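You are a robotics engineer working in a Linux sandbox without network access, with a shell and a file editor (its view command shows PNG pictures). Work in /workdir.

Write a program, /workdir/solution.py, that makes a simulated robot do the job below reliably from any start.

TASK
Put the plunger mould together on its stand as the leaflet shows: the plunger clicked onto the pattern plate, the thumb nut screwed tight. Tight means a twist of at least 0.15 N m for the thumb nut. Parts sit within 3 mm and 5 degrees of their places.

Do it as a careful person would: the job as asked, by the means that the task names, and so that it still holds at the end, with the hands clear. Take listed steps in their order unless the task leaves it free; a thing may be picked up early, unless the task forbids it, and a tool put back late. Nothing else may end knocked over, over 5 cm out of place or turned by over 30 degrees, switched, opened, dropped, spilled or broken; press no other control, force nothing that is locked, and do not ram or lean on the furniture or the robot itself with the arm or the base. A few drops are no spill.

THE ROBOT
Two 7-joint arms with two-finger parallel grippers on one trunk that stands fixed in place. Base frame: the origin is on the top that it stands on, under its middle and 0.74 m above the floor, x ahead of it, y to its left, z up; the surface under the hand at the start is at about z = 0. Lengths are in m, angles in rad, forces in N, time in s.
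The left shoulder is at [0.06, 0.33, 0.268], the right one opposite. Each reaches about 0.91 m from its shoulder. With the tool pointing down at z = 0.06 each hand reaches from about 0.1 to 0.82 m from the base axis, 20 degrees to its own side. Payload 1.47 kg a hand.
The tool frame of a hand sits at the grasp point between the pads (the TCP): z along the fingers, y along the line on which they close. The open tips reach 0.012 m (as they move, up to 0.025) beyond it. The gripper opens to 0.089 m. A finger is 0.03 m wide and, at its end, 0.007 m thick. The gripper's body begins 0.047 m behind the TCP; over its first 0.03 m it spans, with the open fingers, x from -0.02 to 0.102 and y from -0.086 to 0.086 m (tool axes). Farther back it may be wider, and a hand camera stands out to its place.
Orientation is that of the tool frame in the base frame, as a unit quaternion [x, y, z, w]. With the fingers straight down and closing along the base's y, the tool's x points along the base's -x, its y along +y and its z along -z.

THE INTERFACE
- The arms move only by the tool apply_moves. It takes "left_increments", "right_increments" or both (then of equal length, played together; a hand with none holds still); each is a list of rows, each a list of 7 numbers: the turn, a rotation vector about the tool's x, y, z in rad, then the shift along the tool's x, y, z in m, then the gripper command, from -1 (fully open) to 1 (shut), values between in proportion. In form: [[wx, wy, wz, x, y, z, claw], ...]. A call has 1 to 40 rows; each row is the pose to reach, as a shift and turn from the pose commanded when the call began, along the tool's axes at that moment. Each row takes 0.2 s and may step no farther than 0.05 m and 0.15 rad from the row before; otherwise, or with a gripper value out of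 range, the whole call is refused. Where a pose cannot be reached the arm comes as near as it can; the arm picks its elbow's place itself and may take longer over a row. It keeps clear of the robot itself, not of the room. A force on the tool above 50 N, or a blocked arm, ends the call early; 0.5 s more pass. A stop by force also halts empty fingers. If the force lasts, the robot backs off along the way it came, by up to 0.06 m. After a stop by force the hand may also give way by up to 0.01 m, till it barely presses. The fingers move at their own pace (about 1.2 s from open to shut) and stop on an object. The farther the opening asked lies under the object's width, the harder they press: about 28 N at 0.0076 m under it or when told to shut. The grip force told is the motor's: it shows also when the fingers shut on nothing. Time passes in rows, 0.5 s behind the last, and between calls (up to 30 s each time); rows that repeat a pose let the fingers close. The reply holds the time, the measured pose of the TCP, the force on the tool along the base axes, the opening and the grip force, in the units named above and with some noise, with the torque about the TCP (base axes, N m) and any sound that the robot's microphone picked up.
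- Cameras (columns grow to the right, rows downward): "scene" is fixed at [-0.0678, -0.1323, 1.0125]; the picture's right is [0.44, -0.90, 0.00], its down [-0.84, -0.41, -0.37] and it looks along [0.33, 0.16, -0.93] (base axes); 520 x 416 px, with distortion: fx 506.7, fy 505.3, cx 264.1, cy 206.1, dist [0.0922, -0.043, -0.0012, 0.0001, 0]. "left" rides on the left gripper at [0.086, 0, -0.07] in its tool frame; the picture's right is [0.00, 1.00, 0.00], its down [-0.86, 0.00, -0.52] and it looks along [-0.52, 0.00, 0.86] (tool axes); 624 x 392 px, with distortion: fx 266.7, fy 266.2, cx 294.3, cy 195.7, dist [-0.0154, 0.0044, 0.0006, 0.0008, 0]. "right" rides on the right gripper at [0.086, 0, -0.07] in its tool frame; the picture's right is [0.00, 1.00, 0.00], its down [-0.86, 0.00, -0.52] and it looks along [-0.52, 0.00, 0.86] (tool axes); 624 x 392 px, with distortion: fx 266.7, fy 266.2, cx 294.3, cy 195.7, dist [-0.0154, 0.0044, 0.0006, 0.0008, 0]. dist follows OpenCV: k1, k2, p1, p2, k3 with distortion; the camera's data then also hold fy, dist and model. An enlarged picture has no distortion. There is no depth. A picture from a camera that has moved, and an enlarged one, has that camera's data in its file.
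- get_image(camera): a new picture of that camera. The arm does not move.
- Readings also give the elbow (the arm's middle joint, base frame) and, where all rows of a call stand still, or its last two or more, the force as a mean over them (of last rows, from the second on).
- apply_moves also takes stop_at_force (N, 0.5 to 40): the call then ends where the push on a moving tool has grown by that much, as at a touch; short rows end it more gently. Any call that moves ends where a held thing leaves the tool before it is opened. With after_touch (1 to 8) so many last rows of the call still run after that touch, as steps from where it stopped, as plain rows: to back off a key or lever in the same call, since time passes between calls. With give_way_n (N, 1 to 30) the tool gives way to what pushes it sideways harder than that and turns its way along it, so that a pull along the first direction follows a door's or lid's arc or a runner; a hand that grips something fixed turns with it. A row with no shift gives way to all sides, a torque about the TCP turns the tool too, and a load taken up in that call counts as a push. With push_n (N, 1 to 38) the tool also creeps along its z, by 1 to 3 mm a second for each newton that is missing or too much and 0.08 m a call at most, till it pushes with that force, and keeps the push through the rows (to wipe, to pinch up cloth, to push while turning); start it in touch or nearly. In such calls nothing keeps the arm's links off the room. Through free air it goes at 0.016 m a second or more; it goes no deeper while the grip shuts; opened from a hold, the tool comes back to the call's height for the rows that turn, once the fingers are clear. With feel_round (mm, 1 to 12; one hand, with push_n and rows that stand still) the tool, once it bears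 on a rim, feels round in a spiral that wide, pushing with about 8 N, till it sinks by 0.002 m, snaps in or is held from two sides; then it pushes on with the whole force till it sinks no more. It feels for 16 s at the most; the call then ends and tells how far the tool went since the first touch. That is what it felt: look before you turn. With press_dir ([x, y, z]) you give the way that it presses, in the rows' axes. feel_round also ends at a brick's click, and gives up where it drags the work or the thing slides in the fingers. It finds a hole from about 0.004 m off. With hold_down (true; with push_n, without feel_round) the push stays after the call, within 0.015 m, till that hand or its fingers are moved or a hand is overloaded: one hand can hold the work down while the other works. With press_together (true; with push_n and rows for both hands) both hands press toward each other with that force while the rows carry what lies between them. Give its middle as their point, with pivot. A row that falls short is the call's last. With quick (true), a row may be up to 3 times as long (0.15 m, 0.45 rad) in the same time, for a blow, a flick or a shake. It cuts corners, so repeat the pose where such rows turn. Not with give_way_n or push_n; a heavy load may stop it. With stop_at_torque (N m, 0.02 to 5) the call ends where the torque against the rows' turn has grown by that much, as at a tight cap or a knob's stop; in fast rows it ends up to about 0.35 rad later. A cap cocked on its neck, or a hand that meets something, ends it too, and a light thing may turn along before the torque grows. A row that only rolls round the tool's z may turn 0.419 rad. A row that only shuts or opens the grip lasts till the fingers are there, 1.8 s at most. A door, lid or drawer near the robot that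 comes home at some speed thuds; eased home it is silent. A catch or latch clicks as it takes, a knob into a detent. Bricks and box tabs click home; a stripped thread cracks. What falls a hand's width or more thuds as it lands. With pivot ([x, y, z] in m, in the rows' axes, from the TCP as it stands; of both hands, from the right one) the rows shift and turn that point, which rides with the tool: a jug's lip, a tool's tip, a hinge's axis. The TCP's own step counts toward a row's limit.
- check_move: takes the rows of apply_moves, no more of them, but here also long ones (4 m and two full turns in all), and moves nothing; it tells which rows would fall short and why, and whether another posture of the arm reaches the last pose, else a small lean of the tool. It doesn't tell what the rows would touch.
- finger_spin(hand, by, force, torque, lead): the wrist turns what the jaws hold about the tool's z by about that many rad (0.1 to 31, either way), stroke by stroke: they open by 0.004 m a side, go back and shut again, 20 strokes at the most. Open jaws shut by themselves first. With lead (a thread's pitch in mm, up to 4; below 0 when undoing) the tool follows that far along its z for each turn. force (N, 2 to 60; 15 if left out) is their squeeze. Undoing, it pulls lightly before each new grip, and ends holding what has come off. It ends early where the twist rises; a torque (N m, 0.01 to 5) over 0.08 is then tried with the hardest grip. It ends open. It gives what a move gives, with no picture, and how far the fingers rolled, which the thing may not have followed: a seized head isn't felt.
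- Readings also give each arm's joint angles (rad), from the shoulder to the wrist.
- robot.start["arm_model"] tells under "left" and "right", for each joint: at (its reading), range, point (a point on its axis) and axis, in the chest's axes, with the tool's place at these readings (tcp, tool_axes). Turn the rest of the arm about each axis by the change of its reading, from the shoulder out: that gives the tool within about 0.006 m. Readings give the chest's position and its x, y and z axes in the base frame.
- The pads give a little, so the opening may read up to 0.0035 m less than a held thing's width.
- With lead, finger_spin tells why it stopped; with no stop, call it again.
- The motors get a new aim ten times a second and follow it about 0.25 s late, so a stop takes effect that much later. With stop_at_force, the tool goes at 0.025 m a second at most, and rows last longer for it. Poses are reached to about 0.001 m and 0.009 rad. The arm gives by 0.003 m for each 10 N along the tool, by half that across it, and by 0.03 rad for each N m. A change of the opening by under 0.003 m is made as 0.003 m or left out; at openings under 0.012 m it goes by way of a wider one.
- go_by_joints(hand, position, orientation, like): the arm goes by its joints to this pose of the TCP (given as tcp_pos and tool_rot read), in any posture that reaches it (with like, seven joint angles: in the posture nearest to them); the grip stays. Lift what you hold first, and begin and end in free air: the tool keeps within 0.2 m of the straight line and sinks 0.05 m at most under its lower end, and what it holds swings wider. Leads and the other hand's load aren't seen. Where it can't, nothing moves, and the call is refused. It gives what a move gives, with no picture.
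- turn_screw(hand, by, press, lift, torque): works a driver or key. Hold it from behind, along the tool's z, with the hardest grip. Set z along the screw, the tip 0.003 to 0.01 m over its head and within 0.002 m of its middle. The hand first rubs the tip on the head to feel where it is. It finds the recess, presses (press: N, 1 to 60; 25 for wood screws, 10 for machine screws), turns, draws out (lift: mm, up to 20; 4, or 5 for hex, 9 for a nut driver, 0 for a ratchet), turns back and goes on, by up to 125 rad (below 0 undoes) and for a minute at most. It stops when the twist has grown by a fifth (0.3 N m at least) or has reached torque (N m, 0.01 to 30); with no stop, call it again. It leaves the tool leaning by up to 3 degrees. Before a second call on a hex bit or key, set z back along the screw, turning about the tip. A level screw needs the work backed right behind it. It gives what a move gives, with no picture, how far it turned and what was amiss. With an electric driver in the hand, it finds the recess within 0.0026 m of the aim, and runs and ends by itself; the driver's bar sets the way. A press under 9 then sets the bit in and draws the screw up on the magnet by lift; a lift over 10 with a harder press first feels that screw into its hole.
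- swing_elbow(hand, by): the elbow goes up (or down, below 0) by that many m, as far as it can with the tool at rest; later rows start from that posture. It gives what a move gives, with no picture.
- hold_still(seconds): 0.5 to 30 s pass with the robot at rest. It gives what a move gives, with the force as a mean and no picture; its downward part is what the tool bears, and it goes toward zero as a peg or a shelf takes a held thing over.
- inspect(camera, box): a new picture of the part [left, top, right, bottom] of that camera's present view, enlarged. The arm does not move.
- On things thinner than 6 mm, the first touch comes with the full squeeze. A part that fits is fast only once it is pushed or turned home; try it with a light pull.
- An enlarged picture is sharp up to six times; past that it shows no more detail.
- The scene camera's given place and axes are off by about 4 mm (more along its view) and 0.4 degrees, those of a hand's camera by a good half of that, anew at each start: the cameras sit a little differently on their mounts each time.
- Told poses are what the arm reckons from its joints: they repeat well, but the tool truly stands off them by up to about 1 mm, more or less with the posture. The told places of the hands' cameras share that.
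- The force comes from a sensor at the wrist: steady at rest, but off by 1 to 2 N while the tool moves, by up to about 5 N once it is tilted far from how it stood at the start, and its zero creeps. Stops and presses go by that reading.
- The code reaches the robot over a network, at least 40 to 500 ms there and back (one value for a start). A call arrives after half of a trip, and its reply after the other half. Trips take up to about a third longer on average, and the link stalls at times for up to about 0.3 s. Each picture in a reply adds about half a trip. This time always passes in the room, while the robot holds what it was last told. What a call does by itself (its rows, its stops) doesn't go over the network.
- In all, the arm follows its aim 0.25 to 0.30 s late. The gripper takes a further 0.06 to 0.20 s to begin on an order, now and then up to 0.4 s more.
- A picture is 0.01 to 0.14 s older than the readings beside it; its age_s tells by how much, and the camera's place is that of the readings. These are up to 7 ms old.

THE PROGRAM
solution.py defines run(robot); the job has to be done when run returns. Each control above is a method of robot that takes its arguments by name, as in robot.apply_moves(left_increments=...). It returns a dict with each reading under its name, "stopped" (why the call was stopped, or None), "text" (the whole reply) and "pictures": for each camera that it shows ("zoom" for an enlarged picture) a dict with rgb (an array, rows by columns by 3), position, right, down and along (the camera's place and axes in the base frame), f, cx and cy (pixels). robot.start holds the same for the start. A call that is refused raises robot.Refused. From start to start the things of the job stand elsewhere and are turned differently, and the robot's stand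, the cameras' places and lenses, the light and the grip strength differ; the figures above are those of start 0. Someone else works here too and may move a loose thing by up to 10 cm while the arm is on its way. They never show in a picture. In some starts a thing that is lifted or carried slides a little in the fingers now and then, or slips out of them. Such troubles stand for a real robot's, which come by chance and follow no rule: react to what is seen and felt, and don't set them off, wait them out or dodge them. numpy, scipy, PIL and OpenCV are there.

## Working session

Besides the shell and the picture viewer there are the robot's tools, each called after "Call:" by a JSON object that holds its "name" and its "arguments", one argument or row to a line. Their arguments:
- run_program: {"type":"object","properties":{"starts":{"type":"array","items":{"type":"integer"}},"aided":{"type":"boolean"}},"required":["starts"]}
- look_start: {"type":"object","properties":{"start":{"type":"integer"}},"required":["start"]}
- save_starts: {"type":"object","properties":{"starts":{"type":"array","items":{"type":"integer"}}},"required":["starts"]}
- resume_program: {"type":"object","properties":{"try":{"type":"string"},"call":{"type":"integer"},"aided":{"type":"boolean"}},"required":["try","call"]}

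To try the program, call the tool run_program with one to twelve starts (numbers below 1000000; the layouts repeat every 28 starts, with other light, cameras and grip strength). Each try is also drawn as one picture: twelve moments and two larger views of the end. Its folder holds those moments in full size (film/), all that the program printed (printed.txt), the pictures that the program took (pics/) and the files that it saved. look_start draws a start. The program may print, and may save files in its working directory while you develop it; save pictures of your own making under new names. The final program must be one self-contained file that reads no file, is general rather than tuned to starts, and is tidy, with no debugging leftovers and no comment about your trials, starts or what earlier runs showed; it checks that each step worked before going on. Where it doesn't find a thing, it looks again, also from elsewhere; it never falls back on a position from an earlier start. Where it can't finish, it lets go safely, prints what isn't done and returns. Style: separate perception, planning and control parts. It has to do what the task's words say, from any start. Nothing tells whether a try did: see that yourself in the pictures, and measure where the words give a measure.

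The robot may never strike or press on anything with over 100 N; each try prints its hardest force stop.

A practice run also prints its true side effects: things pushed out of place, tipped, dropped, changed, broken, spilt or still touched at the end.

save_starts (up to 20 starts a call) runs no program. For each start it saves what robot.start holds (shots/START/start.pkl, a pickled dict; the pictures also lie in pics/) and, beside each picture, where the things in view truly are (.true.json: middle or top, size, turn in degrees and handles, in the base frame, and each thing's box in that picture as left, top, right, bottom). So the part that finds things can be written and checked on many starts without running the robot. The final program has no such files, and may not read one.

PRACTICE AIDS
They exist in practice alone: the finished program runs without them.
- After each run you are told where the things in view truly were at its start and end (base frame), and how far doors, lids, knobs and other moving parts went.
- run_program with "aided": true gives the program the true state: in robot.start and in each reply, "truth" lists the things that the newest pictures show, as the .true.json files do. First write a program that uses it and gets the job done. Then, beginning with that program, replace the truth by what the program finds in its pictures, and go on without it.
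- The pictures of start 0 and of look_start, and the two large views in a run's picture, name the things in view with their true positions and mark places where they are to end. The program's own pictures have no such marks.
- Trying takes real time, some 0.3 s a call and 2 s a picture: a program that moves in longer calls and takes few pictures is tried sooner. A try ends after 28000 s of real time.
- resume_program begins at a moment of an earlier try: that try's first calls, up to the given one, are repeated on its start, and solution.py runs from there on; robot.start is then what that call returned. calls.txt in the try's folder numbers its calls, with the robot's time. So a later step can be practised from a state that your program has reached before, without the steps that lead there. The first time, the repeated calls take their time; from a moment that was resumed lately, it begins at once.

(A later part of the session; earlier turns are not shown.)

```bash
cd /workdir && cat src/50_arm.py; cat hooks.py
```

```text
# =============================================================================
# Control: the robot's calls
# =============================================================================

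GIVE = 0.0003       # how far the arm gives along the tool for each newton
SHUT = 1.0


def claw_for(gap):
    return float(max(1 - 2 * gap / FULL_GAP, -1))


class Rig:
    """The robot, with the newest readings of both arms."""

    def __init__(self, robot):
        self.robot = robot
        self.arms = {hand: Arm(self, hand, robot.start) for hand in HANDS}

    def call(self, control, **arguments):
        try:
            reply = getattr(self.robot, control)(**arguments)
        except self.robot.Refused as refusal:
            raise Trouble(f"the robot refused a call: {refusal}") from None
        for arm in self.arms.values():
            arm.read(reply)
        return reply

    def rest(self):
        """Let the arms come to rest, and take steady readings."""
        self.call("hold_still", seconds=0.5)

    def robot_balls(self):
        """Centres and radii of balls that cover the robot in pictures."""
        arms = [replace(arm.body, load=None).balls() for arm in self.arms.values()]
        balls = np.vstack([np.vstack(arms) * (1, 1, 1, 1.1) + (0, 0, 0, 0.003), balls_along(MAST, 0.6) + (0, 0, 0, 0.005),
                           [(*arm.body.chain.foot, 0.072) for arm in self.arms.values()]])
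        return balls[:, :3], balls[:, 3]


class Arm:
    """One arm with its gripper and camera."""

    def __init__(self, rig, hand, start):
        self.rig, self.hand = rig, hand
        self.body = Body(Chain(start, hand), np.zeros(7), FULL_GAP)
        self.claw = -1.0
        self.lens, self.mount, self.balance = start["pictures"][hand], CAMERA, None
        self.tool = self.force = self.torque = None
        self.read(start)

    def read(self, reply):
        if f"{self.hand}_tcp_pos" in reply:
            get = lambda name: np.array(reply[f"{self.hand}_{name}"], float)
            self.tool = pose(Rotation.from_quat(get("tool_rot")).as_matrix(), get("tcp_pos"))
            self.force, self.torque = get("ft_force"), get("wrist_torque")
            self.body.joints, self.body.gap = get("joint angles"), float(get("finger_gap"))

    @property
    def held(self):
        """The load, in the base frame."""
        return self.body.load.moved(self.tool)

    def picture(self):
        return self.rig.call("get_image", camera=self.hand)["pictures"][self.hand]

    def close_up(self, points, margin):
        """An enlarged picture of the points, with a margin (m) round them."""
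        whole = Picture(self.lens, self.tool @ self.mount)
        pixels, border = whole.project(points), margin * whole.focal[0] / whole.depth(points).min()
        size = (whole.width, whole.height)
        low, high = np.clip(pixels.min(0) - border, 0, size), np.clip(pixels.max(0) + border, 0, size)
        if (high - low).min() < 12:
            raise Trouble("what was to be looked at is out of view")
        reply = self.rig.call("inspect", camera=self.hand, box=[int(edge) for edge in (*low, *high)])
        return Picture(reply["pictures"]["zoom"], self.tool @ self.mount)

    def fingers(self):
        return finger_blocks(self.tool, self.body.gap)

    def play(self, rows, **options):
        """Run rows of (turn, shift, claw); without a claw the grip stays as it is."""
        rows = [[*map(float, row), self.claw][:7] for row in rows]
        self.claw = rows[-1][6]
        return self.checked(self.rig.call("apply_moves", **{f"{self.hand}_increments": rows}, **options), bool(options))

    def checked(self, reply, may_stop):
        load = self.body.load
        if load and self.body.gap < 0.6 * FITTING_GRIPS[load.kind][0].width:
            self.body.load = None
            raise Trouble(f"the {load.kind.name} slipped out of the fingers")
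        if reply["stopped"] and not may_stop:
            raise Trouble(f"the {self.hand} arm was stopped: {reply['stopped']}")
        return reply

    def miss(self, target):
        """The turn and shift that lead to a pose, in the tool frame."""
        change = inverse(self.tool) @ target
        return np.r_[rotation_vector(change), place_of(change)]

    def rows_to(self, target, stride=0.02, twist=0.14):
        """Rows that lead straight to a pose, each by a stride (m) or twist (rad) at most."""
        change = self.miss(target)
        count = int(np.clip(np.ceil(max(norm(change[:3]) / twist, norm(change[3:]) / stride)), 1, 40))
        return np.linspace(0, change, count + 1)[1:]

    def confirm(self, target):
        left = self.miss(target)
        if norm(left[3:]) > 0.005 or norm(left[:3]) > 0.05:
            raise Trouble(f"the {self.hand} arm falls short of a pose")

    def move(self, target):
        """Go straight to a pose through free air."""
        self.play(self.rows_to(target))
        self.confirm(target)

    def rise(self, height):
        self.move(shift(Z * height) @ self.tool)

    def feel(self, target, force=3.0, stride=0.003):
        """Go slowly toward a pose until something is touched; tells whether it was."""
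        touched = bool(self.play(self.rows_to(target, stride), stop_at_force=force)["stopped"])
        if not touched:
            self.confirm(target)
        return touched

    def roll(self, angle, twist=0.14, sink=0.0, **options):
        """Roll about the tool's axis, and sink along it; tells whether that was stopped."""
        return bool(self.play(self.rows_to(self.tool @ turn(Z * angle) @ shift(Z * sink), twist=twist), **options)["stopped"])

    def regrip(self, target, gap):
        """Open, go to a pose and shut again."""
        rows = np.vstack([np.zeros(6), self.rows_to(target)])
        self.play([(*row, claw_for(gap)) for row in rows] + [(*rows[-1], SHUT)])
        self.confirm(target)

    def press(self, force, **options):
        """Push straight down with a force."""
        down = [float(part) for part in -Z @ self.tool[:3, :3]]
        return self.play(np.zeros((5, 6)), push_n=force, press_dir=down, **options)

    def ease(self, unloaded):
        """Take a downward push off, till the force reads as it did in free air."""
        for _ in range(3):
            push = (self.force - unloaded)[2]
            if push < 2.0:
                return
            self.play(self.rows_to(shift(Z * GIVE * push) @ self.tool))

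    def follow(self, postures):
        """Go by the joints through postures, in short legs."""
        chain = self.body.chain
        for start, end in itertools.pairwise(postures):
            legs = int(np.ceil(np.max(np.abs(end - start) / (0.7, 0.7, 0.7, 0.7, 0.7, 0.7, 1.6)) + 1e-6))
            for joints in np.linspace(start, end, legs + 1)[1:]:
                tool = chain.tool(joints)
                self.checked(self.rig.call("go_by_joints", hand=self.hand, position=place_of(tool).tolist(), like=joints.tolist(),
                                           orientation=Rotation.from_matrix(tool[:3, :3]).as_quat().tolist()), False)

    def open(self, gap):
        self.body.load = None
        self.claw = claw_for(gap)
        if abs(self.body.gap - gap) > 0.002:
            self.play(np.zeros((1, 6)))

    def shut(self):
        self.claw = SHUT
        self.play(np.zeros((1, 6)))
import pickle, time, traceback
np.set_printoptions(precision=1, suppress=True, linewidth=200)
NAMES={STAND:'mould stand',PLATE:'pattern plate',PLUNGER:'plunger',BARREL:'mould barrel',SPRING:'coil spring',COLLAR:'spring collar',HANDLE:'cross handle',NUT:'thumb nut',BLOCK:'peg block',TUB:'sealed corn starch tub'}
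DEV={'truth':{},'t':0,'n':0,'rec':[],'log':[],'job':None}
def log(*a):
    DEV['log'].append(f"[{DEV['n']} {DEV['t']:.0f}] "+' '.join(map(str,a)))
def say(*a):
    log(*a); print(DEV['log'][-1])
_call=Rig.call
def call(self,control,**kw):
    DEV['n']+=1
    try: r=_call(self,control,**kw)
    except Trouble as e: say('REFUSED',control,e); raise
    DEV['t']=r.get('t',DEV['t'])
    if 'truth' in r and control in('inspect','get_image'): DEV['truth']={t['name']:t for t in r['truth']}
    if control not in('inspect','get_image','hold_still'):
        h=kw.get('hand') or ('left' if 'left_increments' in kw else 'right'); a=self.arms[h]
        extra=[l for l in r['text'].split('\n') if l and not l.startswith(('t:','left_','right_','chest ','left joints allow','right joints allow','stops so','hardest'))]
        o={k:v for k,v in kw.items() if k in('stop_at_force','push_n','feel_round','stop_at_torque')}
        log(h[0],control[:5],len(kw.get(h+'_increments',[])),o or '','p',a.tool[:3,3]*1000,'F',a.force,'T',(a.torque*100).round(),'g',round(a.body.gap*1000,1),
            *([f"dq {np.abs(a.body.joints-kw['like']).max():.2f}"] if 'like' in kw else []),*[e[:150] for e in extra])
    return r
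Rig.call=call
def plain(t): return (t.kind.name,t.frame) if t.kind.name!='finger' else ('finger',t.frame)
def spy(name):
    f=globals()[name]
    def g(picture,part,*a):
        DEV['share']=None; out=f(picture,part,*a)
        ps=part if isinstance(part,list) else [part]
        DEV['rec'].append(dict(fn=name,n=DEV['n'],rgb=picture.rgb,position=picture.position,axes=picture.axes,focal=picture.focal,centre=picture.centre,
            parts=[plain(p) for p in ps],args=[[plain(t) for t in x] if isinstance(x,list) else x for x in a],truth=DEV['truth'],islist=isinstance(part,list)))
        m=f"{name[8:]} {ps[-1].kind.name} share {DEV['share']:.2f}"
        if isinstance(out,Thing):
            m+=f" moved {(out.middle-part.middle)*1000} tilt {np.degrees(out.tilt):.1f}"
            t=DEV['truth'].get(NAMES.get(out.kind))
            if out.kind is SHANK and 'plunger' in DEV['truth']: m+=f" yawerr {wrap(np.degrees(out.yaw)-DEV['truth']['plunger']['yaw'],90):.0f}"
            if t: m+=f" err {(out.middle-t['centre'])*1000} truetilt {t['tilt']}"+(f" yawerr {wrap(np.degrees(out.yaw)-t['yaw'],180):.0f}" if out.kind.sides else '')
        elif out is not None:
            m+=f" moved {out*1000}"; t=DEV['truth'].get(NAMES.get(ps[-1].kind))
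            if t: m+=f" err {(ps[-1].middle+out-t['centre'])*1000}"
        else: m+=' NONE'
        log(m); return out
    globals()[name]=g
_measure=measure
def measure(*a):
    r=_measure(*a); DEV['share']=r[1]; return r
for n in [n for n in list(globals()) if n.startswith('measure_')]: spy(n)
_transfer=Planner.transfer
def transfer(self,part):
    t=_transfer(self,part); log('PLAN',part.kind.name,t.pick.hand,t.grip.slant,f'{t.pick.cost:.1f} {t.drop.cost:.1f}','final' if t.final else t.drop.part.middle*1000); return t
Planner.transfer=transfer
_tight=Planner.tightening
def tightening(self,y):
    h,t=_tight(self,y); log('PLAN hold',h.hand,f'{np.degrees(angle_between(axis_of(h.poses[-1]),-Z)):.0f} {h.cost:.1f} {t.cost:.1f} yaw {np.degrees(y):.0f} to {np.degrees(h.part.yaw):.0f}'); return h,t
Planner.tightening=tightening
_init=Trouble.__init__
def init(self,*a): _init(self,*a); log('TROUBLE',*a)
Trouble.__init__=init
_run=run
def run(robot):
    try: _run(robot)
    except Exception: say(traceback.format_exc()[-500:])
    finally:
        print('calls',DEV['n'],'t',DEV['t'],'cpu',round(time.process_time()))
        open('log.txt','w').write('\n'.join(DEV['log'])+'\n')
        for r in DEV['rec']: r['rgb']=cv2.imencode('.png',r['rgb'])[1]
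        pickle.dump(DEV['rec'],open('rec.pkl','wb'))
```

```bash
cd /workdir && cat src/60_job.py; cat rec.py t_plan.py build.py
```

```text
# =============================================================================
# The job
# =============================================================================

TRIES = 3
TIGHT = 0.24        # the twist that the nut is given (N m)
# How far over its seat a part is home when the hand has lowered it.
HOME = {PLATE: 0.002, PLUNGER: 0.0055, BARREL: 0.003, SPRING: 0.003, COLLAR: 0.003, HANDLE: 0.003, NUT: 0.0105}


class Job:
    def __init__(self, robot):
        self.rig = Rig(robot)
        self.arms = self.rig.arms
        self.world = self.planner = None
        self.lookouts, self.grips = {}, {}

    # ---- Looking round ----

    def sweep(self, arm):
        """Four pictures all round, by rolling the wrist: (picture, the tool's pose, the robot's balls) each."""
        joints, shots = arm.body.joints, []
        for roll in np.copysign(1, joints[6]) * (np.clip(abs(joints[6]), 1.8, 2.9) - np.arange(4) * np.pi / 2):
            arm.follow([arm.body.joints, np.r_[joints[:6], roll]])
            shots.append((arm.picture(), arm.tool, self.rig.robot_balls()))
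        return shots

    @staticmethod
    def views_of(arm, shots):
        return [View(Picture(data, tool @ arm.mount), arm.balance, balls) for data, tool, balls in shots]

    def first_look(self):
        """Look round from over the places where the hands start, and learn the cameras and the table."""
        views = []
        for arm in self.arms.values():
            arm.open(FULL_GAP)
            arm.rise(max(0.36 - arm.tool[2, 3], 0))
            self.lookouts[arm.hand] = arm.body.joints
        for arm in self.arms.values():
            shots = self.sweep(arm)
            arm.mount = camera_mount([data for data, _, _ in shots], arm.body.gap)
            arm.balance = white_balance([Picture(data, tool @ arm.mount) for data, tool, _ in shots])
            views += self.views_of(arm, shots)
        self.world = World(find_table(views), {}, {})
        self.planner = Planner({hand: arm.body for hand, arm in self.arms.items()}, self.world)
        self.take_stock(views)

    def look_round(self, elsewhere):
        """Look round again, from where the hands first did or from elsewhere."""
        views, there = [], []
        for hand, arm in self.arms.items():
            arm.open(FULL_GAP)
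            goals = ([] if elsewhere else [self.lookouts[hand]]) + self.planner.lookouts(hand)[:3]
            if any(self.travel(hand, goal) for goal in goals):
                there.append(arm)
        for arm in there:
            if self.planner.can_roll(arm.hand, arm.body.joints):
                views += self.views_of(arm, self.sweep(arm))
        self.take_stock(views)

    def take_stock(self, views):
        world = self.world
        stand = world.mould.get(STAND)
        riders = [part.moved(inverse(stand.frame)) for kind, part in world.mould.items() if kind is not STAND]
        world.loose = find_things(views, world.table, {**world.loose, **world.mould}, riders)
        if stand:
            world.shift_mould(world.loose.pop(STAND).middle - stand.middle)
        elif STAND in world.loose:
            world.mould[STAND] = world.loose.pop(STAND)

    # ---- Getting about ----

    def travel(self, hand, goal):
        """Take an arm to a posture; tells whether there was a way."""
        if np.allclose(self.arms[hand].body.joints, goal, atol=0.01):
            return True
        path = self.planner.path(hand, goal)
        if path is not None:
            self.arms[hand].follow(path)
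        return path is not None

    def make_way(self, *sites):
        """Take the idle arm out of the way of the other's sites; tells whether that could be done."""
        idle = other(sites[0].hand)
        return any(self.travel(idle, goal) for goal in self.planner.retreats(idle, np.vstack([site.postures for site in sites])))

    def bring(self, site, alone=True):
        """Take a hand to where it looks at a site."""
        if (alone and not self.make_way(site)) or not self.travel(site.hand, site.postures[0]):
            self.planner.shun(site)
            raise Trouble(f"the {site.hand} arm finds no way to the {site.part.kind.name}")
        self.rig.rest()

    # ---- Looking closely ----

    def blockers(self, arm, *without):
        """All that may hide something from an arm's camera."""
        return [thing for thing in self.world.things() if thing.kind not in without] + arm.fingers() + ([arm.held] if arm.body.load else [])

    def see_loose(self, arm, part):
        seen = measure_resting(arm.close_up(corners_of(part), 0.014), part, self.blockers(arm, part.kind))
        if not seen:
            raise Trouble(f"the {part.kind.name} is not where it was")
        return seen

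    def see_load(self, arm):
        """Measure how the load sits in the fingers; tells whether that is still about as it was taken."""
        held = arm.held
        seen = measure_held(arm.close_up(corners_of(held), 0.01), held, arm.tool, arm.body.gap, [])
        if held.kind is SPRING:
            return True
        if seen:
            arm.body.load = seen.moved(inverse(arm.tool))
        return seen and angle_between(axis_of(seen.frame), axis_of(held.frame)) < (0.05 if held.kind is NUT else 0.2)

    def see_mould(self, arm):
        """Measure where the stand is, and how far the parts stand aside on it."""
        world = self.world
        picture = arm.close_up(np.concatenate([corners_of(part) for part in world.mould.values()]), 0.012)
        rounds = [kind for kind in world.mould if not kind.sides and kind is not SPRING]

        def aside(kinds, reach):
            return measure_mould(picture, [world.mould[kind] for kind in kinds], self.blockers(arm, *kinds), reach)

        whole = aside(rounds, 0.012)
        if whole is None:
            raise Trouble("the mould is not where it was")
        world.shift_mould(whole)
        if rounds[1:]:
            stand, parts = aside(rounds[:1], 0.002), aside(rounds[1:], 0.002)
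            if stand is not None and parts is not None:
                world.shift_mould(stand)
                world.shift_mould(parts - stand, but=STAND)

    def see_top(self, arm):
        """Measure more finely where the plunger's tip is, or the nut on it. Gives the picture."""
        world = self.world
        part = world.mould.get(NUT) or world.mould[PLUNGER]
        picture = arm.close_up(np.array([world.top(), world.top() - 0.03 * Z]), 0.016)
        aside = measure_mould(picture, [part], self.blockers(arm, part.kind), 0.002)
        if aside is not None:
            world.shift_mould(aside, but=STAND)
        return picture

    def see_square(self, arm, picture, yaw):
        """A yaw of the handle that matches the square under the plunger's tip, up to a stroke on from the given one."""
        shank = Thing(SHANK, self.world.seated(HANDLE, yaw - STROKE / 2).frame)
        return (measure_yaw(picture, shank, self.blockers(arm), np.pi / 2) or shank).yaw

    def see_handle(self, arm, yaw):
        """Measure how the handle is turned; of its two yaws, that nearer to the given one is noted."""
        handle = self.world.seated(HANDLE, yaw)
        picture = arm.close_up(circle(HANDLE.radius, 0, 12) + handle.top, 0.008)
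        seen = measure_yaw(picture, handle, self.blockers(arm, HANDLE), np.pi)
        if not seen:
            raise Trouble("the handle is not to be seen on the mould")
        self.world.mould[HANDLE] = self.world.seated(HANDLE, seen.yaw)

    def see_seated(self, arm, kind):
        """Measure at what height a part sits on the mould."""
        part = self.world.mould[kind]
        seen = measure_height(arm.close_up(corners_of(part), 0.02), part, self.blockers(arm, kind))

    # ---- Moving a part ----

    def take(self, site, grip):
        arm, kind = self.arms[site.hand], site.part.kind
        arm.open(grip.opening)
        self.bring(site)
        part = self.world.loose[kind] = self.see_loose(arm, site.part)
        planned = site.part.moved(inverse(site.poses[-1]))
        look, hover, grasp = line_to_part(part, placing(planned, part, site.poses[-1]))
        arm.move(hover)
        if arm.feel(grasp, stride=0.004):
            raise Trouble(f"the fingers met something at the {kind.name}")
        arm.shut()
        if abs(arm.body.gap - grip.width) > 0.003:
            raise Trouble(f"the fingers missed the {kind.name}")
        load = part.moved(inverse(arm.tool))
        arm.body.load, self.grips[arm.hand] = load.moved(shift(-Y * load.middle[1])), grip
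        del self.world.loose[kind]
        arm.move(hover)
        arm.move(look)

    def put_down(self, site):
        arm = self.arms[site.hand]
        self.bring(site)
        self.see_load(arm)
        look, hover, bottom = line_to_part(site.part, placing(arm.body.load, site.part, site.poses[-1]))
        arm.move(hover)
        unloaded = arm.force
        if not arm.feel(shift(Z * 0.005) @ bottom):
            arm.feel(shift(Z * -0.004) @ bottom, 2.0, 0.001)
        arm.ease(unloaded)
        arm.open(self.grips[arm.hand].opening)
        self.world.loose[site.part.kind] = site.part
        arm.move(hover)
        arm.move(look)

    def put_on(self, site):
        arm, kind, world = self.arms[site.hand], site.part.kind, self.world
        opening, yaw = self.grips[arm.hand].opening, site.part.yaw
        self.bring(site)
        if not self.see_load(arm):
            raise Trouble(f"the {kind.name} has slid in the fingers")
        self.see_mould(arm)
        if PLUNGER in world.mould:
            picture = self.see_top(arm)
            yaw = self.see_square(arm, picture, yaw) if kind is HANDLE else yaw
        goal = world.seated(kind, yaw)
        _, hover, bottom = line_to_seat(goal, placing(arm.body.load, goal, site.poses[-1]), world.top(), opening)
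        arm.move(hover)
        arm.move(shift(Z * (world.top()[2] + 0.004 - SEAT[kind])) @ bottom)
        unloaded = arm.force
        self.lower(arm, bottom, unloaded)
        if kind is PLUNGER:
            arm.press(25)
            arm.ease(unloaded)
            arm.move(shift(Z * 0.002 - world.off_centre()) @ bottom)
            arm.feel(shift(Z * -0.002 - world.off_centre()) @ bottom, 2.0, 0.001)
            world.shift_mould(-world.off_centre(), but=STAND)
        if kind is NUT:
            arm.press(6)
            arm.roll(STROKE, push_n=6)
        arm.ease(unloaded)
        left = arm.held
        arm.open(opening)
        world.mould[kind] = world.seated(kind, left.yaw)
        arm.rise(hover[2, 3] - arm.tool[2, 3] + 0.01 * (kind is NUT))
        self.rig.rest()
        self.see_seated(arm, kind)

    def lower(self, arm, bottom, unloaded):
        """Lower the load onto the mould until it is home, feeling round wherever it hangs."""
        kind = arm.body.load.kind
        to_go = lambda: arm.held.frame[2, 3] - SEAT[kind]
        for _ in range(5):
            arm.feel(shift(Z * -0.002) @ bottom, 3.0, 0.002)
            if to_go() < HOME[kind]:
                return
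            if kind is HANDLE and to_go() < 0.0155:
                arm.press(5)
                arm.roll(STROKE, 0.1, push_n=5)
            else:
                arm.press(8, feel_round=4)
            arm.ease(unloaded)
            bottom = shift(-Z * to_go()) @ arm.tool
        raise Trouble(f"the {kind.name} does not go on")

    def fit(self, kind):
        """Put a part on the mould, by way of the table if need be."""
        for _ in range(4):
            if kind not in self.world.loose or not self.world.mould:
                raise Trouble(f"the {kind.name if self.world.mould else STAND.name} is not in sight")
            transfer = self.planner.transfer(self.world.loose[kind])
            self.make_way(transfer.pick, transfer.drop)
            self.take(transfer.pick, transfer.grip)
            if transfer.final:
                return self.put_on(transfer.drop)
            self.put_down(transfer.drop)
        raise Trouble(f"the {kind.name} cannot be brought into reach")

    # ---- Screwing the nut tight ----

    def take_nut(self, arm, site):
        """From over the nut, come down and shut on it. Gives the tool's pose there."""
        self.rig.rest()
        self.see_top(arm)
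        grasp = shift((self.world.top() - site.part.top) * (1, 1, 0) + 0.001 * Z) @ site.poses[-1]
        arm.move(shift(Z * 0.03) @ grasp)
        if arm.feel(grasp, stride=0.004):
            raise Trouble("the fingers met something at the nut")
        return grasp

    def swing_handle(self, arm, site, yaw):
        """Turn the nut, which takes the plunger and handle along, until the handle has a yaw."""
        opening = FITTING_GRIPS[NUT][0].opening
        for _ in range(5):
            self.see_mould(arm)
            self.see_handle(arm, yaw)
            to_go = self.world.mould[HANDLE].yaw - yaw
            if abs(wrap(to_go)) < 0.12:
                return
            grasp, strokes = self.take_nut(arm, site), int(np.ceil(to_go % np.pi / STROKE))
            for _ in range(strokes):
                arm.regrip(grasp, opening)
                arm.roll(to_go % np.pi / strokes)
            arm.open(opening)
            arm.rise(0.03)
            arm.move(site.poses[0])
            self.rig.rest()
        raise Trouble("the handle does not turn to where it can be held")

    def hold_handle(self, arm, site):
        arm.open(0.04)
        self.bring(site, alone=False)
        self.see_mould(arm)
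        _, near, grasp = self.world.mould[HANDLE].frame @ inverse(site.part.frame) @ site.poses
        arm.move(near)
        if arm.feel(grasp, stride=0.004):
            raise Trouble("the fingers met something at the handle")
        arm.shut()
        if abs(arm.body.gap - 2 * HANDLE.sides[1]) > 0.003:
            raise Trouble("the fingers missed the handle")
        return near

    def screw(self, arm, grasp):
        """Turn the nut stroke by stroke until it takes the twist."""
        for _ in range(45):
            arm.regrip(grasp, 0.036)
            slack = arm.torque[2]
            if arm.roll(STROKE, 0.1, sink=0.001, stop_at_torque=0.08):
                while abs(arm.miss(grasp)[2]) < STROKE + 0.1:
                    self.rig.rest()
                    log("twist", arm.torque[2] - slack, arm.miss(grasp)[2], self.arms[other(arm.hand)].torque, self.arms[other(arm.hand)].force)
                    if arm.torque[2] - slack > TIGHT:
                        return
                    arm.play([(0, 0, 0.03, 0, 0, 0)])
        raise Trouble("the nut does not get tight")

    def tighten(self):
        hold, twist = self.planner.tightening(self.world.mould[HANDLE].yaw)
        holder, turner = self.arms[hold.hand], self.arms[twist.hand]
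        opening = FITTING_GRIPS[NUT][0].opening
        turner.open(opening)
        self.bring(twist)
        self.swing_handle(turner, twist, hold.part.yaw)
        near = self.hold_handle(holder, hold)
        self.screw(turner, self.take_nut(turner, twist))
        turner.open(opening)
        turner.rise(0.03)
        turner.move(twist.poses[0])
        holder.open(0.04)
        holder.move(near)
        holder.move(hold.poses[0])
        self.see_mould(turner)
        self.see_seated(turner, NUT)

    # ---- When a step goes wrong ----

    def withdraw(self):
        """Let go of what is not a load, and lift the hands clear, the higher one first."""
        for arm in sorted(self.arms.values(), key=lambda arm: -arm.tool[2, 3]):
            if arm.claw == SHUT and not arm.body.load:
                arm.open(arm.body.gap + 0.016)
            for _ in range(8):
                if not self.planner.is_clear(arm.hand):
                    arm.rise(0.03)

    def free_hands(self):
        self.withdraw()
        for hand, arm in self.arms.items():
            if arm.body.load:
                self.put_down(self.planner.aside(hand, self.grips[hand]))

    def persist(self, step, *arguments):
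        """Try a step until it works, freeing the hands and looking round anew after each failure."""
        for attempt in range(TRIES):
            try:
                if attempt:
                    self.free_hands()
                    self.look_round(elsewhere=attempt % 2 == 0)
                return step(*arguments)
            except Trouble as trouble:
                if attempt == TRIES - 1:
                    raise
                print(f"Trying again: {trouble}.")


def run(robot):
    job = Job(robot)
    job.first_look()
    for kind in PARTS:
        job.persist(job.fit, kind)
    job.persist(job.tighten)
from dev import *
import sol,glob
KN={k.name:k for k in list(NAMES)+[SHANK]}; KN['finger']=finger_blocks(np.eye(4),.05)[0].kind
def th(p): return Thing(KN[p[0]],p[1])
def load(d):
    out=[]
    for r in pickle.load(open(d+'/rec.pkl','rb')):
        p=Picture({'rgb':cv2.imdecode(r['rgb'],1),'f':r['focal'][0],'cx':r['centre'][0],'cy':r['centre'][1]},pose(r['axes'].T,r['position']))
        r['pic']=p; r['parts']=[th(x) for x in r['parts']]; r['args']=[[th(t) for t in x] if isinstance(x,list) else x for x in r['args']]; r['dir']=d; out.append(r)
    return out
LAST={}
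_m=sol.measure
def m(*a):
    r=_m(*a); LAST.update(motion=r[0],share=r[1],things=a[1],blockers=a[2]); return r
sol.measure=m
def redo(r): return getattr(sol,r['fn'])(r['pic'],r['parts'] if r['islist'] else r['parts'][0],*r['args'])
def show(r,k=.62):
    redo(r); im=drawfit(r['pic'],[t.moved(LAST['motion']) for t in LAST['things']],LAST['blockers'],k=k)
    cv2.putText(im,f"{r['dir'][5:]} {r['n']} {r['fn'][8:]} {LAST['share']:.2f}",(3,12),0,.45,(255,255,0),1); return im
if __name__=='__main__':
    R=[r for d in sys.argv[3].split(',') for dd in sorted(glob.glob('runs/'+d)) for r in load(dd)]
    for f in sys.argv[4:]: R=[r for r in R if any(x in f"{r['fn']} {r['parts'][-1].kind.name} #{r['n']}#" for x in f.split('|'))]
    grid([show(r,float(sys.argv[2])) for r in R[:24]],int(sys.argv[1]))
from dev import *
W=pickle.load(open('worlds.pkl','rb')); KN={k.name:k for k in NAMES}
def setup(s):
    st,out=pickle.load(open(f'sv/{s}.pkl','rb')); m=out[-1][2]
    edges,easel,F=W[s]; T={KN[n]:Thing(KN[n],f) for n,f in F.items()}
    w=World(Table(edges,easel),T,{STAND:T.pop(STAND)})
    B={h:Body(Chain(st,h),np.array(m[h+'_joint angles']),.089) for h in HANDS}
    return w,B,Planner(B,w)
def goto(P,B,site):
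    o=other(site.hand); msg=''
    for g in P.retreats(o,site.postures):
        if g is B[o].joints: break
        p=P.path(o,g)
        if p is not None: B[o].joints=g; msg+='w'; break
    else: msg+='NOWAY'
    p=P.path(site.hand,site.postures[0]); B[site.hand].joints=site.postures[0]
    return msg+('NOPATH' if p is None else str(len(p)))
def job(s,perturb=None):
    w,B,P=setup(s); t0=time.time(); msg=f'{s}:'
    if perturb: perturb(w)
    for k in PARTS:
        for i in range(4):
            try: t=P.transfer(w.loose[k])
            except Trouble as e: msg+=f' !!{e}'; w.loose.pop(k); w.mould[k]=w.seated(k); break
            b=B[t.pick.hand]; b.gap=t.grip.opening; a=goto(P,B,t.pick); b.load=Thing(k,inverse(t.pick.poses[-1])@t.pick.part.frame); w.loose.pop(k)
            a+='/'+goto(P,B,t.drop); b.load=None
            msg+=f" {k.name.split()[-1][:4] if i==0 else '>'}{t.pick.hand[0].upper()}{t.grip.slant}({t.pick.cost:.1f},{t.drop.cost:.1f};{a})"
            if t.final: w.mould[k]=t.drop.part; b.joints=t.drop.postures[3]; break
            w.loose[k]=t.drop.part
    try:
        h,t=P.tightening(w.mould[HANDLE].yaw); B[t.hand].gap=.042; B[h.hand].gap=.04; a=goto(P,B,t); p=P.path(h.hand,h.postures[0])
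        msg+=f" hold{h.hand[0].upper()}{np.degrees(angle_between(axis_of(h.poses[-1]),-Z)):.0f}{'u' if h.poses[-1][2,0]>0 else 'd'}({h.cost:.1f},{t.cost:.1f};{a},{'NOPATH' if p is None else len(p)})"
    except Trouble as e: msg+=f' !!{e}'
    print(msg,f'{time.time()-t0:.0f}s',flush=True)
if __name__=='__main__':
    for s in (map(int,sys.argv[1:]) if sys.argv[1:] else range(28)): job(s)
import glob,sys
src=''.join(open(f).read() for f in sorted(glob.glob('/workdir/src/*.py')))
open('/workdir/sol.py','w').write(src.rstrip('\n')+'\n')
if len(sys.argv)>1:
    extra=''.join(open(f).read() for f in sys.argv[1:] if f!='final')
    open('/workdir/solution.py','w').write(src.rstrip('\n')+'\n'+('\n\n'+extra if extra else ''))
```

```bash
cd /workdir && cat dev.py; ls runs | tail -20; ls runs/018_start8; cut -c1-190 runs/018_start8/log.txt | grep -v " go_by" | head -150
```

```text
from sol import *
import pickle,time,sys
np.set_printoptions(precision=3,suppress=True,linewidth=200)
def rballs(st,m):
    C=[];R=[]
    for h in HANDS:
        c=Chain(st,h); a,b=c.balls(np.array(m[h+'_joint angles']),np.r_[HAND_BODY,finger_balls(m[h+'_finger_gap'])]); C+=list(a);R+=list(b*1.1+.003)
        C.append(c.foot); R.append(.072)
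    for a,b,r in MAST:
        for x in np.linspace(a,b,2+int(norm(np.subtract(a,b))/.02)): C.append(x);R.append(r+.005)
    return np.array(C),np.array(R)
def told(d): return Picture(d,pose(np.transpose([d['right'],d['down'],d['along']]),d['position']))
def views(s):
    st,out=pickle.load(open(f'sv/{s}.pkl','rb')); V=[]
    for hh in HANDS:
        ps=[(told(r['pictures'][h]),m) for h,r,m in out if h==hh]
        bal=white_balance([p for p,m in ps]); V+=[View(p,bal,rballs(st,m)) for p,m in ps]; V[-1].bal=bal
    T={}
    for r in [st]+[r for h,r,m in out]:
        for t in r['truth']: T[t['name']]=t
    return st,V,T
def classmap(v):
    im=v.picture.rgb//3
    for n,c in (('table',(120,100,60)),('floor',(0,0,200)),('grey',(230,230,230)),('dark or wood',(0,160,160)),('wood',(255,120,0)),('pink',(255,0,200)),('yellow',(255,255,0)),('green',(0,255,0))): im[v.masks[n]]=c
    return im
def grid(ims,c,out='v/a.png'):
    ims=list(ims); ims+=[ims[0]*0]*(-len(ims)%c)
    cv2.imwrite(out,np.vstack([np.hstack(ims[i:i+c]) for i in range(0,len(ims),c)])[...,::-1])
NAMES={STAND:'mould stand',PLATE:'pattern plate',PLUNGER:'plunger',BARREL:'mould barrel',SPRING:'coil spring',COLLAR:'spring collar',HANDLE:'cross handle',NUT:'thumb nut',BLOCK:'peg block',TUB:'sealed corn starch tub'}
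import json
def loadpic(f):
    p=json.load(open(f[:-4]+'.json')); p['rgb']=cv2.imread(f)[...,::-1].copy(); return p
def drawfit(pic,things,blockers=(),k=1.5,col=(255,0,0),im=None):
    if im is None: im=cv2.resize(pic.rgb,None,fx=k,fy=k,interpolation=cv2.INTER_CUBIC)
    for t in things:
        P,_=edges_of(t,pic.position); P=P[unobstructed(P,pic.position,list(things)+list(blockers))]
        for u in (pic.project(P)+.5)*k-.5:
            if abs(u).max()<4000: cv2.circle(im,tuple(np.round(u*8).astype(int)),8,col,-1,cv2.LINE_AA,3)
    return im
015_start16
015_start17
015_start18
015_start19
015_start20
015_start22
015_start23
015_start24
015_start26
016_start27
016_start31
017_start0
018_start0
018_start10
018_start11
018_start14
018_start2
018_start4
018_start6
018_start8
calls.txt
film
film.png
log.txt
pics
printed.txt
rec.pkl
solution.py
[1 1] l apply 4  p [372.2 531.2 360.5] F [ 0.2  0.  -0.2] T [0. 3. 0.] g 88.8
[2 2] r apply 2  p [385.4  68.3 359.8] F [-0.1 -0.2  0.2] T [ 4. -1. -1.] g 88.8
[18 20] PLAN pattern plate right 0 0.2 0.1 final
[19 28] r apply 1  p [386.   68.6 360.6] F [-0.1 -0.3  0.1] T [ 5. -1. -1.] g 62.8
[23 32] resting pattern plate share 0.96 moved [ 0.2  0.3 -0.9] tilt 0.1 err [ 0.1 -0.4 -1.2] truetilt 0
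[24 33] r apply 2  p [377.4 308.5  54.4] F [ 0.  -0.4  0.3] T [ 7.  0. -1.] g 62.8
[25 35] r apply 8 {'stop_at_force': 3.0} p [377.2 308.6  23.3] F [-0.1 -0.2  0.3] T [ 3. -1. -1.] g 62.8
[26 37] r apply 1  p [377.2 308.6  23.5] F [-0.2 -0.3  0.2] T [ 4. -1. -1.] g 46.4
[27 38] r apply 2  p [376.9 308.   54.2] F [ 0.1 -0.4 -0.5] T [ 6.  2. -1.] g 46.4
[28 39] r apply 2  p [372.1 308.7  89.1] F [ 0.2 -0.1 -0.2] T [1. 4. 0.] g 46.4
[31 42] held pattern plate share 0.96 moved [-0.6  0.2 -1. ] tilt 0.5 err [-0.7  0.3 -1.8] truetilt 0
[32 42] mould stand share 0.97 moved [-0.3  0.5 -0. ] err [-0.4 -0.3  0. ]
[33 44] r apply 2  p [427.  198.3 103.2] F [-0.1 -0.3  0.1] T [ 6.  0. -1.] g 46.4
[34 44] r apply 2  p [427.8 198.8  81.8] F [-0.4  0.   0.1] T [ 3. -4. -1.] g 46.4
[35 46] r apply 6 {'stop_at_force': 3.0} p [427.5 198.3  71.6] F [-0.1 -0.3  0.1] T [ 5.  0. -1.] g 46.4
[36 47] r apply 1  p [427.5 198.3  71.6] F [ 0.  -0.3 -0.2] T [5. 1. 0.] g 62.8
[37 48] r apply 2  p [426.7 198.3 103.1] F [-0.1 -0.4 -0.1] T [ 6. -1.  0.] g 62.8
[39 49] height pattern plate share 0.97 moved [ 0.8 -0.6 -1.1] tilt 0.0 err [ 0.4  0.1 -1.4] truetilt 0
[39 49] PLAN plunger left 47 1.1 2.4 [200. -20.  55.]
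[42 56] l apply 1  p [372.  531.3 360.9] F [0.3 0.  0. ] T [-2.  5.  0.] g 25.6
[46 60] resting plunger share 0.71 moved [ 0.5 -0.3 -2.5] tilt 101.7 err [ 0.7 -1.9 -2.3] truetilt 102
[47 62] l apply 5  p [461.  430.7  55.6] F [0.6 0.7 0.1] T [-5.  5. -7.] g 25.6
[48 65] l apply 8 {'stop_at_force': 3.0} p [461.7 430.8  27. ] F [0.7 0.1 0.4] T [ 1.  4. -7.] g 25.6
[49 66] l apply 1  p [461.7 430.9  27. ] F [0.5 0.3 0.3] T [-1.  3. -6.] g 10.1
[50 67] l apply 2  p [461.1 430.8  55.8] F [ 0.4  0.3 -0.9] T [-8.  2. -5.] g 10.1
[51 69] l apply 5  p [453.6 520.9  75.7] F [ 0.6  0.3 -0.4] T [ 0.  6. -7.] g 10.1
[54 75] TROUBLE the plunger slipped out of the fingers
[55 76] l apply 1  p [273.8  -0.1 173.3] F [0.6 0.1 0.9] T [ 1. -3.  0.] g 16.0
[56 78] l apply 1  p [273.8  -0.1 173.2] F [0.6 0.3 0.8] T [ 0. -2.  2.] g 88.8
[59 84] r apply 1  p [112.7 -34.3 450.3] F [-0.3 -0.2 -0.3] T [ 3. -4.  0.] g 88.8
[78 109] PLAN plunger right 0 0.2 0.1 final
[79 113] r apply 1  p [385.7  68.8 359. ] F [-0.1 -0.3 -0.2] T [ 4.  0. -1.] g 26.5
[83 117] resting plunger share 0.92 moved [-0.5 -0.9 -1. ] tilt 0.1 err [ 0.8  0.2 -1. ] truetilt 0
[84 119] r apply 5  p [253.   -7.9  98.8] F [-0.1 -0.1 -0.4] T [ 1. -1. -1.] g 26.5
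[85 121] r apply 8 {'stop_at_force': 3.0} p [253.8  -6.1  71.1] F [ 0.  -0.2  0.2] T [3. 0. 0.] g 26.5
[86 123] r apply 1  p [253.9  -6.2  70.9] F [ 0.  -0.3  0.4] T [ 1. -1. -1.] g 9.7
[87 124] r apply 2  p [254.1  -6.9  99.9] F [-0.3 -0.3 -0.6] T [ 5. -4. -2.] g 9.7
[88 125] r apply 4  p [248.8  -8.2 178.6] F [ 0.  -0.4 -0.7] T [ 6.  0. -1.] g 9.7
[92 129] held plunger share 0.93 moved [-3.3  1.9 -2.9] tilt 1.9 err [-2.8  1.4 -3.9] truetilt 0
[93 129] mould pattern plate share 0.90 moved [ 0.5  0.4 -0. ] err [ 0.1  0.3 -0.3]
[93 129] mould stand share 0.97 moved [-0.4  0.4 -0. ] err [-0.3 -0.4  0. ]
[93 129] mould pattern plate share 0.94 moved [ 0.4 -0.3  0. ] err [ 0.5 -0.1 -0.3]
[94 131] r apply 3  p [431.6 196.3 211.2] F [-0.3  0.  -0.7] T [ 2. -3. -1.] g 9.7
[95 133] r apply 4  p [431.9 196.  147. ] F [-0.2 -0.2 -0.2] T [ 2. -2. -1.] g 9.7
[96 135] r apply 8 {'stop_at_force': 3.0} p [431.2 195.1 132.5] F [ 0.  -0.6  0.9] T [ 4. -2. -1.] g 9.7
[97 136] r apply 5 {'push_n': 25} p [430.9 197.8 130.7] F [-5.8 -5.5 23.7] T [-34.  20.   0.] g 10.1 heard: snap
[98 137] r apply 1  p [430.7 197.5 130.6] F [-2.8 -1.8 14.2] T [-11.   9.   1.] g 10.1
[99 138] r apply 1  p [430.7 197.5 130.7] F [-1.9 -0.6  7.9] T [0. 3. 1.] g 9.7
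[100 139] r apply 1  p [430.8 197.3 130.8] F [-1.3  0.   5.6] T [7. 0. 0.] g 9.7
[101 139] r apply 1  p [430.6 194.8 132.7] F [-1.3  1.7 -0.3] T [20.  5. -2.] g 9.7
[102 140] r apply 2 {'stop_at_force': 2.0} p [431.7 195.7 132.6] F [-1.1  0.1 -0.4] T [10.  6. -1.] g 9.7
[103 142] r apply 1  p [431.7 195.8 132.6] F [-0.3 -0.3 -0.1] T [ 4. -4. -1.] g 25.6
[104 143] r apply 4  p [430.8 195.4 211.4] F [-0.2 -0.4 -0.5] T [ 6. -2.  0.] g 25.6
[106 144] height plunger share 0.86 moved [ 0.3  0.2 -3.3] tilt 0.7 err [-1.   0.9 -3.3] truetilt 0
[106 144] PLAN barrel right 30 0.2 0.3 final
[107 147] r apply 1  p [430.9 195.6 211.5] F [-0.2 -0.2 -0.1] T [ 3. -2. -1.] g 70.3
[112 151] resting barrel share 0.94 moved [ 0.9 -0.6 -0.6] tilt 0.1 err [-0.3 -0.1 -0.6] truetilt 0
[113 153] r apply 3  p [259.5 200.9  92. ] F [ 0.1 -0.4  0.2] T [ 4.  0. -4.] g 70.3
[114 155] r apply 8 {'stop_at_force': 3.0} p [258.2 200.9  62.4] F [-0.1 -0.2  0. ] T [ 4.  0. -3.] g 70.3
[115 157] r apply 1  p [259.2 201.1  62.4] F [ 0.  -0.5  0. ] T [11.  3. -5.] g 54.8
[116 158] r apply 2  p [259.2 200.6  92.3] F [-0.1 -0.4 -0.6] T [ 7.  1. -6.] g 54.8
[117 159] r apply 4  p [298.1 178.3 131.7] F [-0.3  0.  -0.7] T [ 2. -1. -3.] g 54.8
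[123 167] held barrel share 0.95 moved [ 0.7 -0.1 -0.3] tilt 0.4 err [ 0.3 -0.3 -1.4] truetilt 0
[124 167] mould plunger share 0.86 moved [ 0.5 -0.7 -0. ] err [-0.8 -0.  -0. ]
[124 167] mould stand share 1.00 moved [-1.1  0.1 -0. ] err [-0.9 -1.   0. ]
[124 167] mould plunger share 0.87 moved [-0.1  0.  -0. ] err [-0.9 -0.  -0. ]
[125 167] mould plunger share 0.79 moved [ 0.2 -0.  -0. ] err [-0.7 -0.  -0. ]
[126 170] r apply 3  p [422.4 199.4 245.5] F [-0.2 -0.4 -0.3] T [ 5. -1.  4.] g 54.8
[127 171] r apply 1  p [423.  198.8 236.9] F [-0.1 -0.5 -0.1] T [7. 4. 4.] g 54.8
[128 180] r apply 40 {'stop_at_force': 3.0} p [422.6 199.7  76.6] F [-0.1 -0.8  0.4] T [9. 2. 6.] g 54.8 stopped in row 40 (right hand): the force on the tool changed by as much as was asked
[129 181] r apply 1  p [422.6 199.6  76.5] F [-0.2 -0.7  0.2] T [9. 0. 6.] g 70.8
[130 184] r apply 9  p [423.6 199.3 245. ] F [-0.1 -0.2 -0.1] T [3. 0. 2.] g 70.8
[132 185] height barrel share 0.96 moved [-0.7  0.1 -0.4] tilt 0.1 err [ 0.6 -0.9 -0.4] truetilt 0
[132 185] PLAN spring right 0 0.1 0.2 final
[135 192] r apply 1  p [423.4 198.9 245.3] F [-0.2 -0.4  0.1] T [ 5. -1.  3.] g 31.9
[139 196] resting spring share 0.58 moved [-0.8  1.3  1.1] tilt 0.1 err [-1.3  0.3  0.6] truetilt 0
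[140 197] r apply 2  p [292.1 261.7  77.5] F [ 0.  -0.5  0.3] T [ 7.  0. -1.] g 31.9
[141 199] r apply 8 {'stop_at_force': 3.0} p [293.2 261.9  48.7] F [-0.4 -0.5 -0.1] T [ 9. -5.  0.] g 31.9
[142 200] r apply 1  p [293.2 262.2  48.9] F [-0.4 -0.1 -0.2] T [ 2. -4.  0.] g 16.0
[143 201] r apply 2  p [292.8 262.4  77.8] F [-0.6 -0.5 -0.4] T [ 7. -8. -1.] g 16.0
[144 202] r apply 2  p [297.1 261.  115.8] F [-0.4 -0.3 -0.4] T [ 5. -5. -1.] g 16.0
[148 205] held spring share 0.29 NONE
[149 205] mould barrel share 0.82 moved [-1.  1. -0.] err [ 0.3  0.  -0. ]
[149 205] mould stand share 0.99 moved [ 1.6 -0.7 -0. ] err [-0.3 -0.6  0. ]
[149 205] mould barrel share 0.92 moved [-0.  0.  0.] err [ 0.3  0.  -0. ]
[150 205] mould plunger share 0.90 moved [ 0.   0.1 -0. ] err [ 0.3  0.1 -0. ]
[151 208] r apply 3  p [426.4 199.5 229.8] F [-0.2 -0.2  0.1] T [ 3. -2. -1.] g 15.5
[152 209] r apply 1  p [426.2 198.3 222.2] F [-0.3 -0.2 -0.2] T [ 4. -3.  0.] g 15.5
[153 218] r apply 40 {'stop_at_force': 3.0} p [426.8 199.8 136.6] F [-0.4 -0.4  0.8] T [ 2. -3.  0.] g 15.5 stopped in row 40 (right hand): the force on the tool changed by as much as was as
[154 219] r apply 1  p [426.8 199.8 136.5] F [-0.1 -0.3  0. ] T [ 5. -1. -1.] g 31.5
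[155 221] r apply 5  p [426.  198.9 228.7] F [-0.1  0.  -0.4] T [ 1. -1.  0.] g 31.5
[157 222] height spring share 0.56 moved [-0.8  2.9  5.8] tilt 1.0 err [-2.5  3.1  5.3] truetilt 0
[157 222] PLAN collar right 22 0.8 0.1 final
[159 227] r apply 1  p [426.3 199.2 230.4] F [-0.3 -0.2  0. ] T [ 4. -3. -1.] g 39.7
[164 234] resting collar share 0.94 moved [-1.7  0.7 -0.8] tilt 0.1 err [-0.2  0.6 -0.8] truetilt 0
[165 235] r apply 2  p [134.6 228.1  59.2] F [ 0.2 -0.1 -0.1] T [ 3.  5. -1.] g 39.7
[166 237] r apply 8 {'stop_at_force': 3.0} p [134.4 228.3  29.9] F [-0.2 -0.2 -0.2] T [ 4.  0. -3.] g 39.7
[167 239] r apply 1  p [134.4 228.2  29.8] F [-0.1 -0.1 -0.1] T [ 3.  1. -2.] g 23.5
[168 240] r apply 2  p [133.7 228.5  60.2] F [-0.3 -0.2 -0.4] T [ 5. -1. -4.] g 23.5
[169 241] r apply 2  p [155.4 215.5  79.6] F [-0.3 -0.2 -0.2] T [ 3. -3. -4.] g 23.5
[174 248] held collar share 1.00 moved [ 0.4 -0.1 -0.3] tilt 0.1 err [ 1.5 -0.9 -1. ] truetilt 0
[175 248] mould barrel share 0.83 moved [ 0.1 -0.7  0. ] err [ 0.4 -0.6 -0. ]
[175 248] mould stand share 1.00 moved [ 0.5  0.4 -0. ] err [ 0.3 -1.   0. ]
[175 248] mould barrel share 0.91 moved [0.1 0.1 0. ] err [ 0.5 -0.4 -0. ]
[176 248] mould plunger share 0.84 moved [ 0.1  0.2 -0. ] err [-0.4 -0.3 -0. ]
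[177 251] r apply 2  p [424.6 199.6 214.3] F [-0.4 -0.2  0.2] T [ 4. -3.  1.] g 23.5
[178 252] r apply 1  p [426.2 198.1 204. ] F [-0.3 -0.1  0.2] T [ 2. -2.  2.] g 23.5
[179 256] r apply 22 {'stop_at_force': 3.0} p [425.8 199.7 163. ] F [-0.3 -0.5  0.6] T [ 2. -1.  2.] g 23.5
[180 258] r apply 1  p [425.8 199.6 162.9] F [-0.2 -0.3  0.2] T [ 3. -1.  2.] g 39.7
[181 259] r apply 3  p [425.1 199.8 213.6] F [-0.1 -0.3  0.2] T [3. 1. 1.] g 39.7
[183 260] height collar share 0.95 moved [ 1.  -0.1 -1.8] tilt 0.2 err [ 1.6 -0.4 -1.8] truetilt 0
[183 260] PLAN handle right 0 0.2 0.2 final
[187 267] resting handle share 0.96 moved [-0.5  0.2 -1.8] tilt 0.1 err [-0.6 -0.2 -1.8] truetilt 0 yawerr -0
[188 268] r apply 2  p [258.8 360.6  56. ] F [-0.2 -0.2  0.3] T [ 4. -2. -1.] g 36.7
[189 270] r apply 8 {'stop_at_force': 3.0} p [257.9 359.5  24.2] F [-0.1 -0.1  0.3] T [ 3. -4. -2.] g 36.7
[190 271] r apply 1  p [258.1 359.6  25.1] F [-0.3  0.1  1.5] T [ 5. -4. -1.] g 22.1
[191 272] r apply 2  p [258.5 359.   54.2] F [-0.2 -0.3 -0.3] T [ 5. -2. -1.] g 22.1
[192 273] r apply 2  p [253.2 361.3  82.2] F [-0.3 -0.4 -0.8] T [ 4. -3. -1.] g 22.1
[197 280] held handle share 0.94 moved [ 0.8 -0.8 -1.4] tilt 0.7 err [ 1.5 -1.  -3.2] truetilt 0 yawerr -0
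[198 280] mould collar share 0.89 moved [-0.1  0.1 -0. ] err [ 0.5 -0.1  0. ]
[198 280] mould stand share 0.99 moved [-0.3 -0.  -0. ] err [-0.1 -0.8  0. ]
[198 280] mould collar share 0.91 moved [-0.   0.2 -0. ] err [0.4 0.1 0. ]
[199 280] mould plunger share 0.85 moved [ 0.2 -0.1  0. ] err [-0.4 -0.  -0. ]
[199 280] yaw square shank share 0.82 moved [ 0.2 -0.1 -0.1] tilt 0.1 yawerr 5
[200 284] r apply 6  p [427.  198.7 210.7] F [ 0.2 -0.4 -0.5] T [ 5.  4. -1.] g 22.1
[201 285] r apply 1  p [426.5 200.4 202.3] F [ 0.  -0.4 -0.1] T [ 7.  1. -1.] g 22.1
[202 289] r apply 16 {'stop_at_force': 3.0} p [426.  199.9 169.8] F [-0.2 -0.4 -0.5] T [ 3. -2. -1.] g 22.1
[203 290] r apply 1  p [425.9 199.8 169.8] F [-0.2 -0.3 -0.2] T [ 5. -2. -1.] g 38.4
[204 291] r apply 3  p [425.7 200.2 210.7] F [-0.4 -0.2 -0.2] T [ 3. -3. -2.] g 38.4
[206 292] height handle share 0.96 moved [-0.1 -1.3 -3.6] tilt 0.7 err [-0.5 -1.4 -3.6] truetilt 0 yawerr -0
[206 292] PLAN thumb nut right 15 2.6 0.2 [200.  -20.    9.5]
[207 296] r apply 1  p [425.8 200.1 210.5] F [-0.3 -0.3 -0.3] T [ 4. -3. -2.] g 42.4
[212 302] resting thumb nut share 0.63 moved [ 0.9 -0.1  0.9] tilt 0.1 err [ 0.9 -0.2  0.4] truetilt 0
[213 303] r apply 2  p [173.  325.6  59.5] F [-0.2  0.  -0.2] T [ 1. -2. -1.] g 42.4
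[214 305] r apply 8 {'stop_at_force': 3.0} p [173.  325.8  31.4] F [-0.1 -0.1 -0.3] T [ 2.  1. -1.] g 42.4
[215 307] r apply 1  p [173.  325.9  31.7] F [-0.2  0.  -0.3] T [ 1.  1. -1.] g 27.3
[216 308] r apply 2  p [171.5 325.2  60.5] F [-0.4 -0.3 -0.6] T [ 4. -2. -3.] g 27.3
[217 309] r apply 2  p [185.3 325.7  91.3] F [-0.4  0.  -0.5] T [ 1. -3. -2.] g 27.3
[221 313] held thumb nut share 0.73 moved [-0.  -0.2 -1.1] tilt 1.0 err [ 0.4  0.3 -0.3] truetilt 0
[222 314] r apply 2  p [203.  -15.   61.6] F [-0.4 -0.5  0. ] T [ 6. -4.  0.] g 27.3
[223 317] r apply 9 {'stop_at_force': 3.0} p [203.1 -15.1  37.1] F [-0.3 -0.4  0. ] T [ 7. -4.  0.] g 27.3
[224 319] r apply 10 {'stop_at_force': 2.0} p [203.1 -15.2  31.2] F [-0.4 -0.3 -0.2] T [ 4. -4.  0.] g 27.3 stopped in row 8 (right hand): the force on the tool changed by as much as was ask
[225 320] r apply 1  p [203.1 -15.2  31.2] F [-0.4 -0.4 -0.1] T [ 6. -4.  0.] g 42.0
[226 321] r apply 2  p [202.5 -14.6  62.3] F [-0.3 -0.2 -0.4] T [ 2. -2. -1.] g 42.0
[227 322] r apply 2  p [209.5  -5.1  89.8] F [ 0.  -0.1 -0.3] T [ 1.  1. -1.] g 42.0
[227 322] PLAN thumb nut left 0 0.3 0.3 final
[230 328] l apply 1  p [366.3 587.2 450. ] F [ 0.1 -0.2 -0.1] T [1. 0. 1.] g 42.4
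[234 333] resting thumb nut share 0.55 moved [-0.3 -0.2  1. ] tilt 0.0 err [-0.3 -0.2  0.5] truetilt 0
[235 335] l apply 2  p [199.4 -20.5  58.1] F [ 0.2 -0.2  0. ] T [0. 2. 1.] g 42.4
[236 337] l apply 8 {'stop_at_force': 3.0} p [199.5 -19.4  27.3] F [ 0.1 -0.4  0. ] T [5. 1. 2.] g 42.4
```

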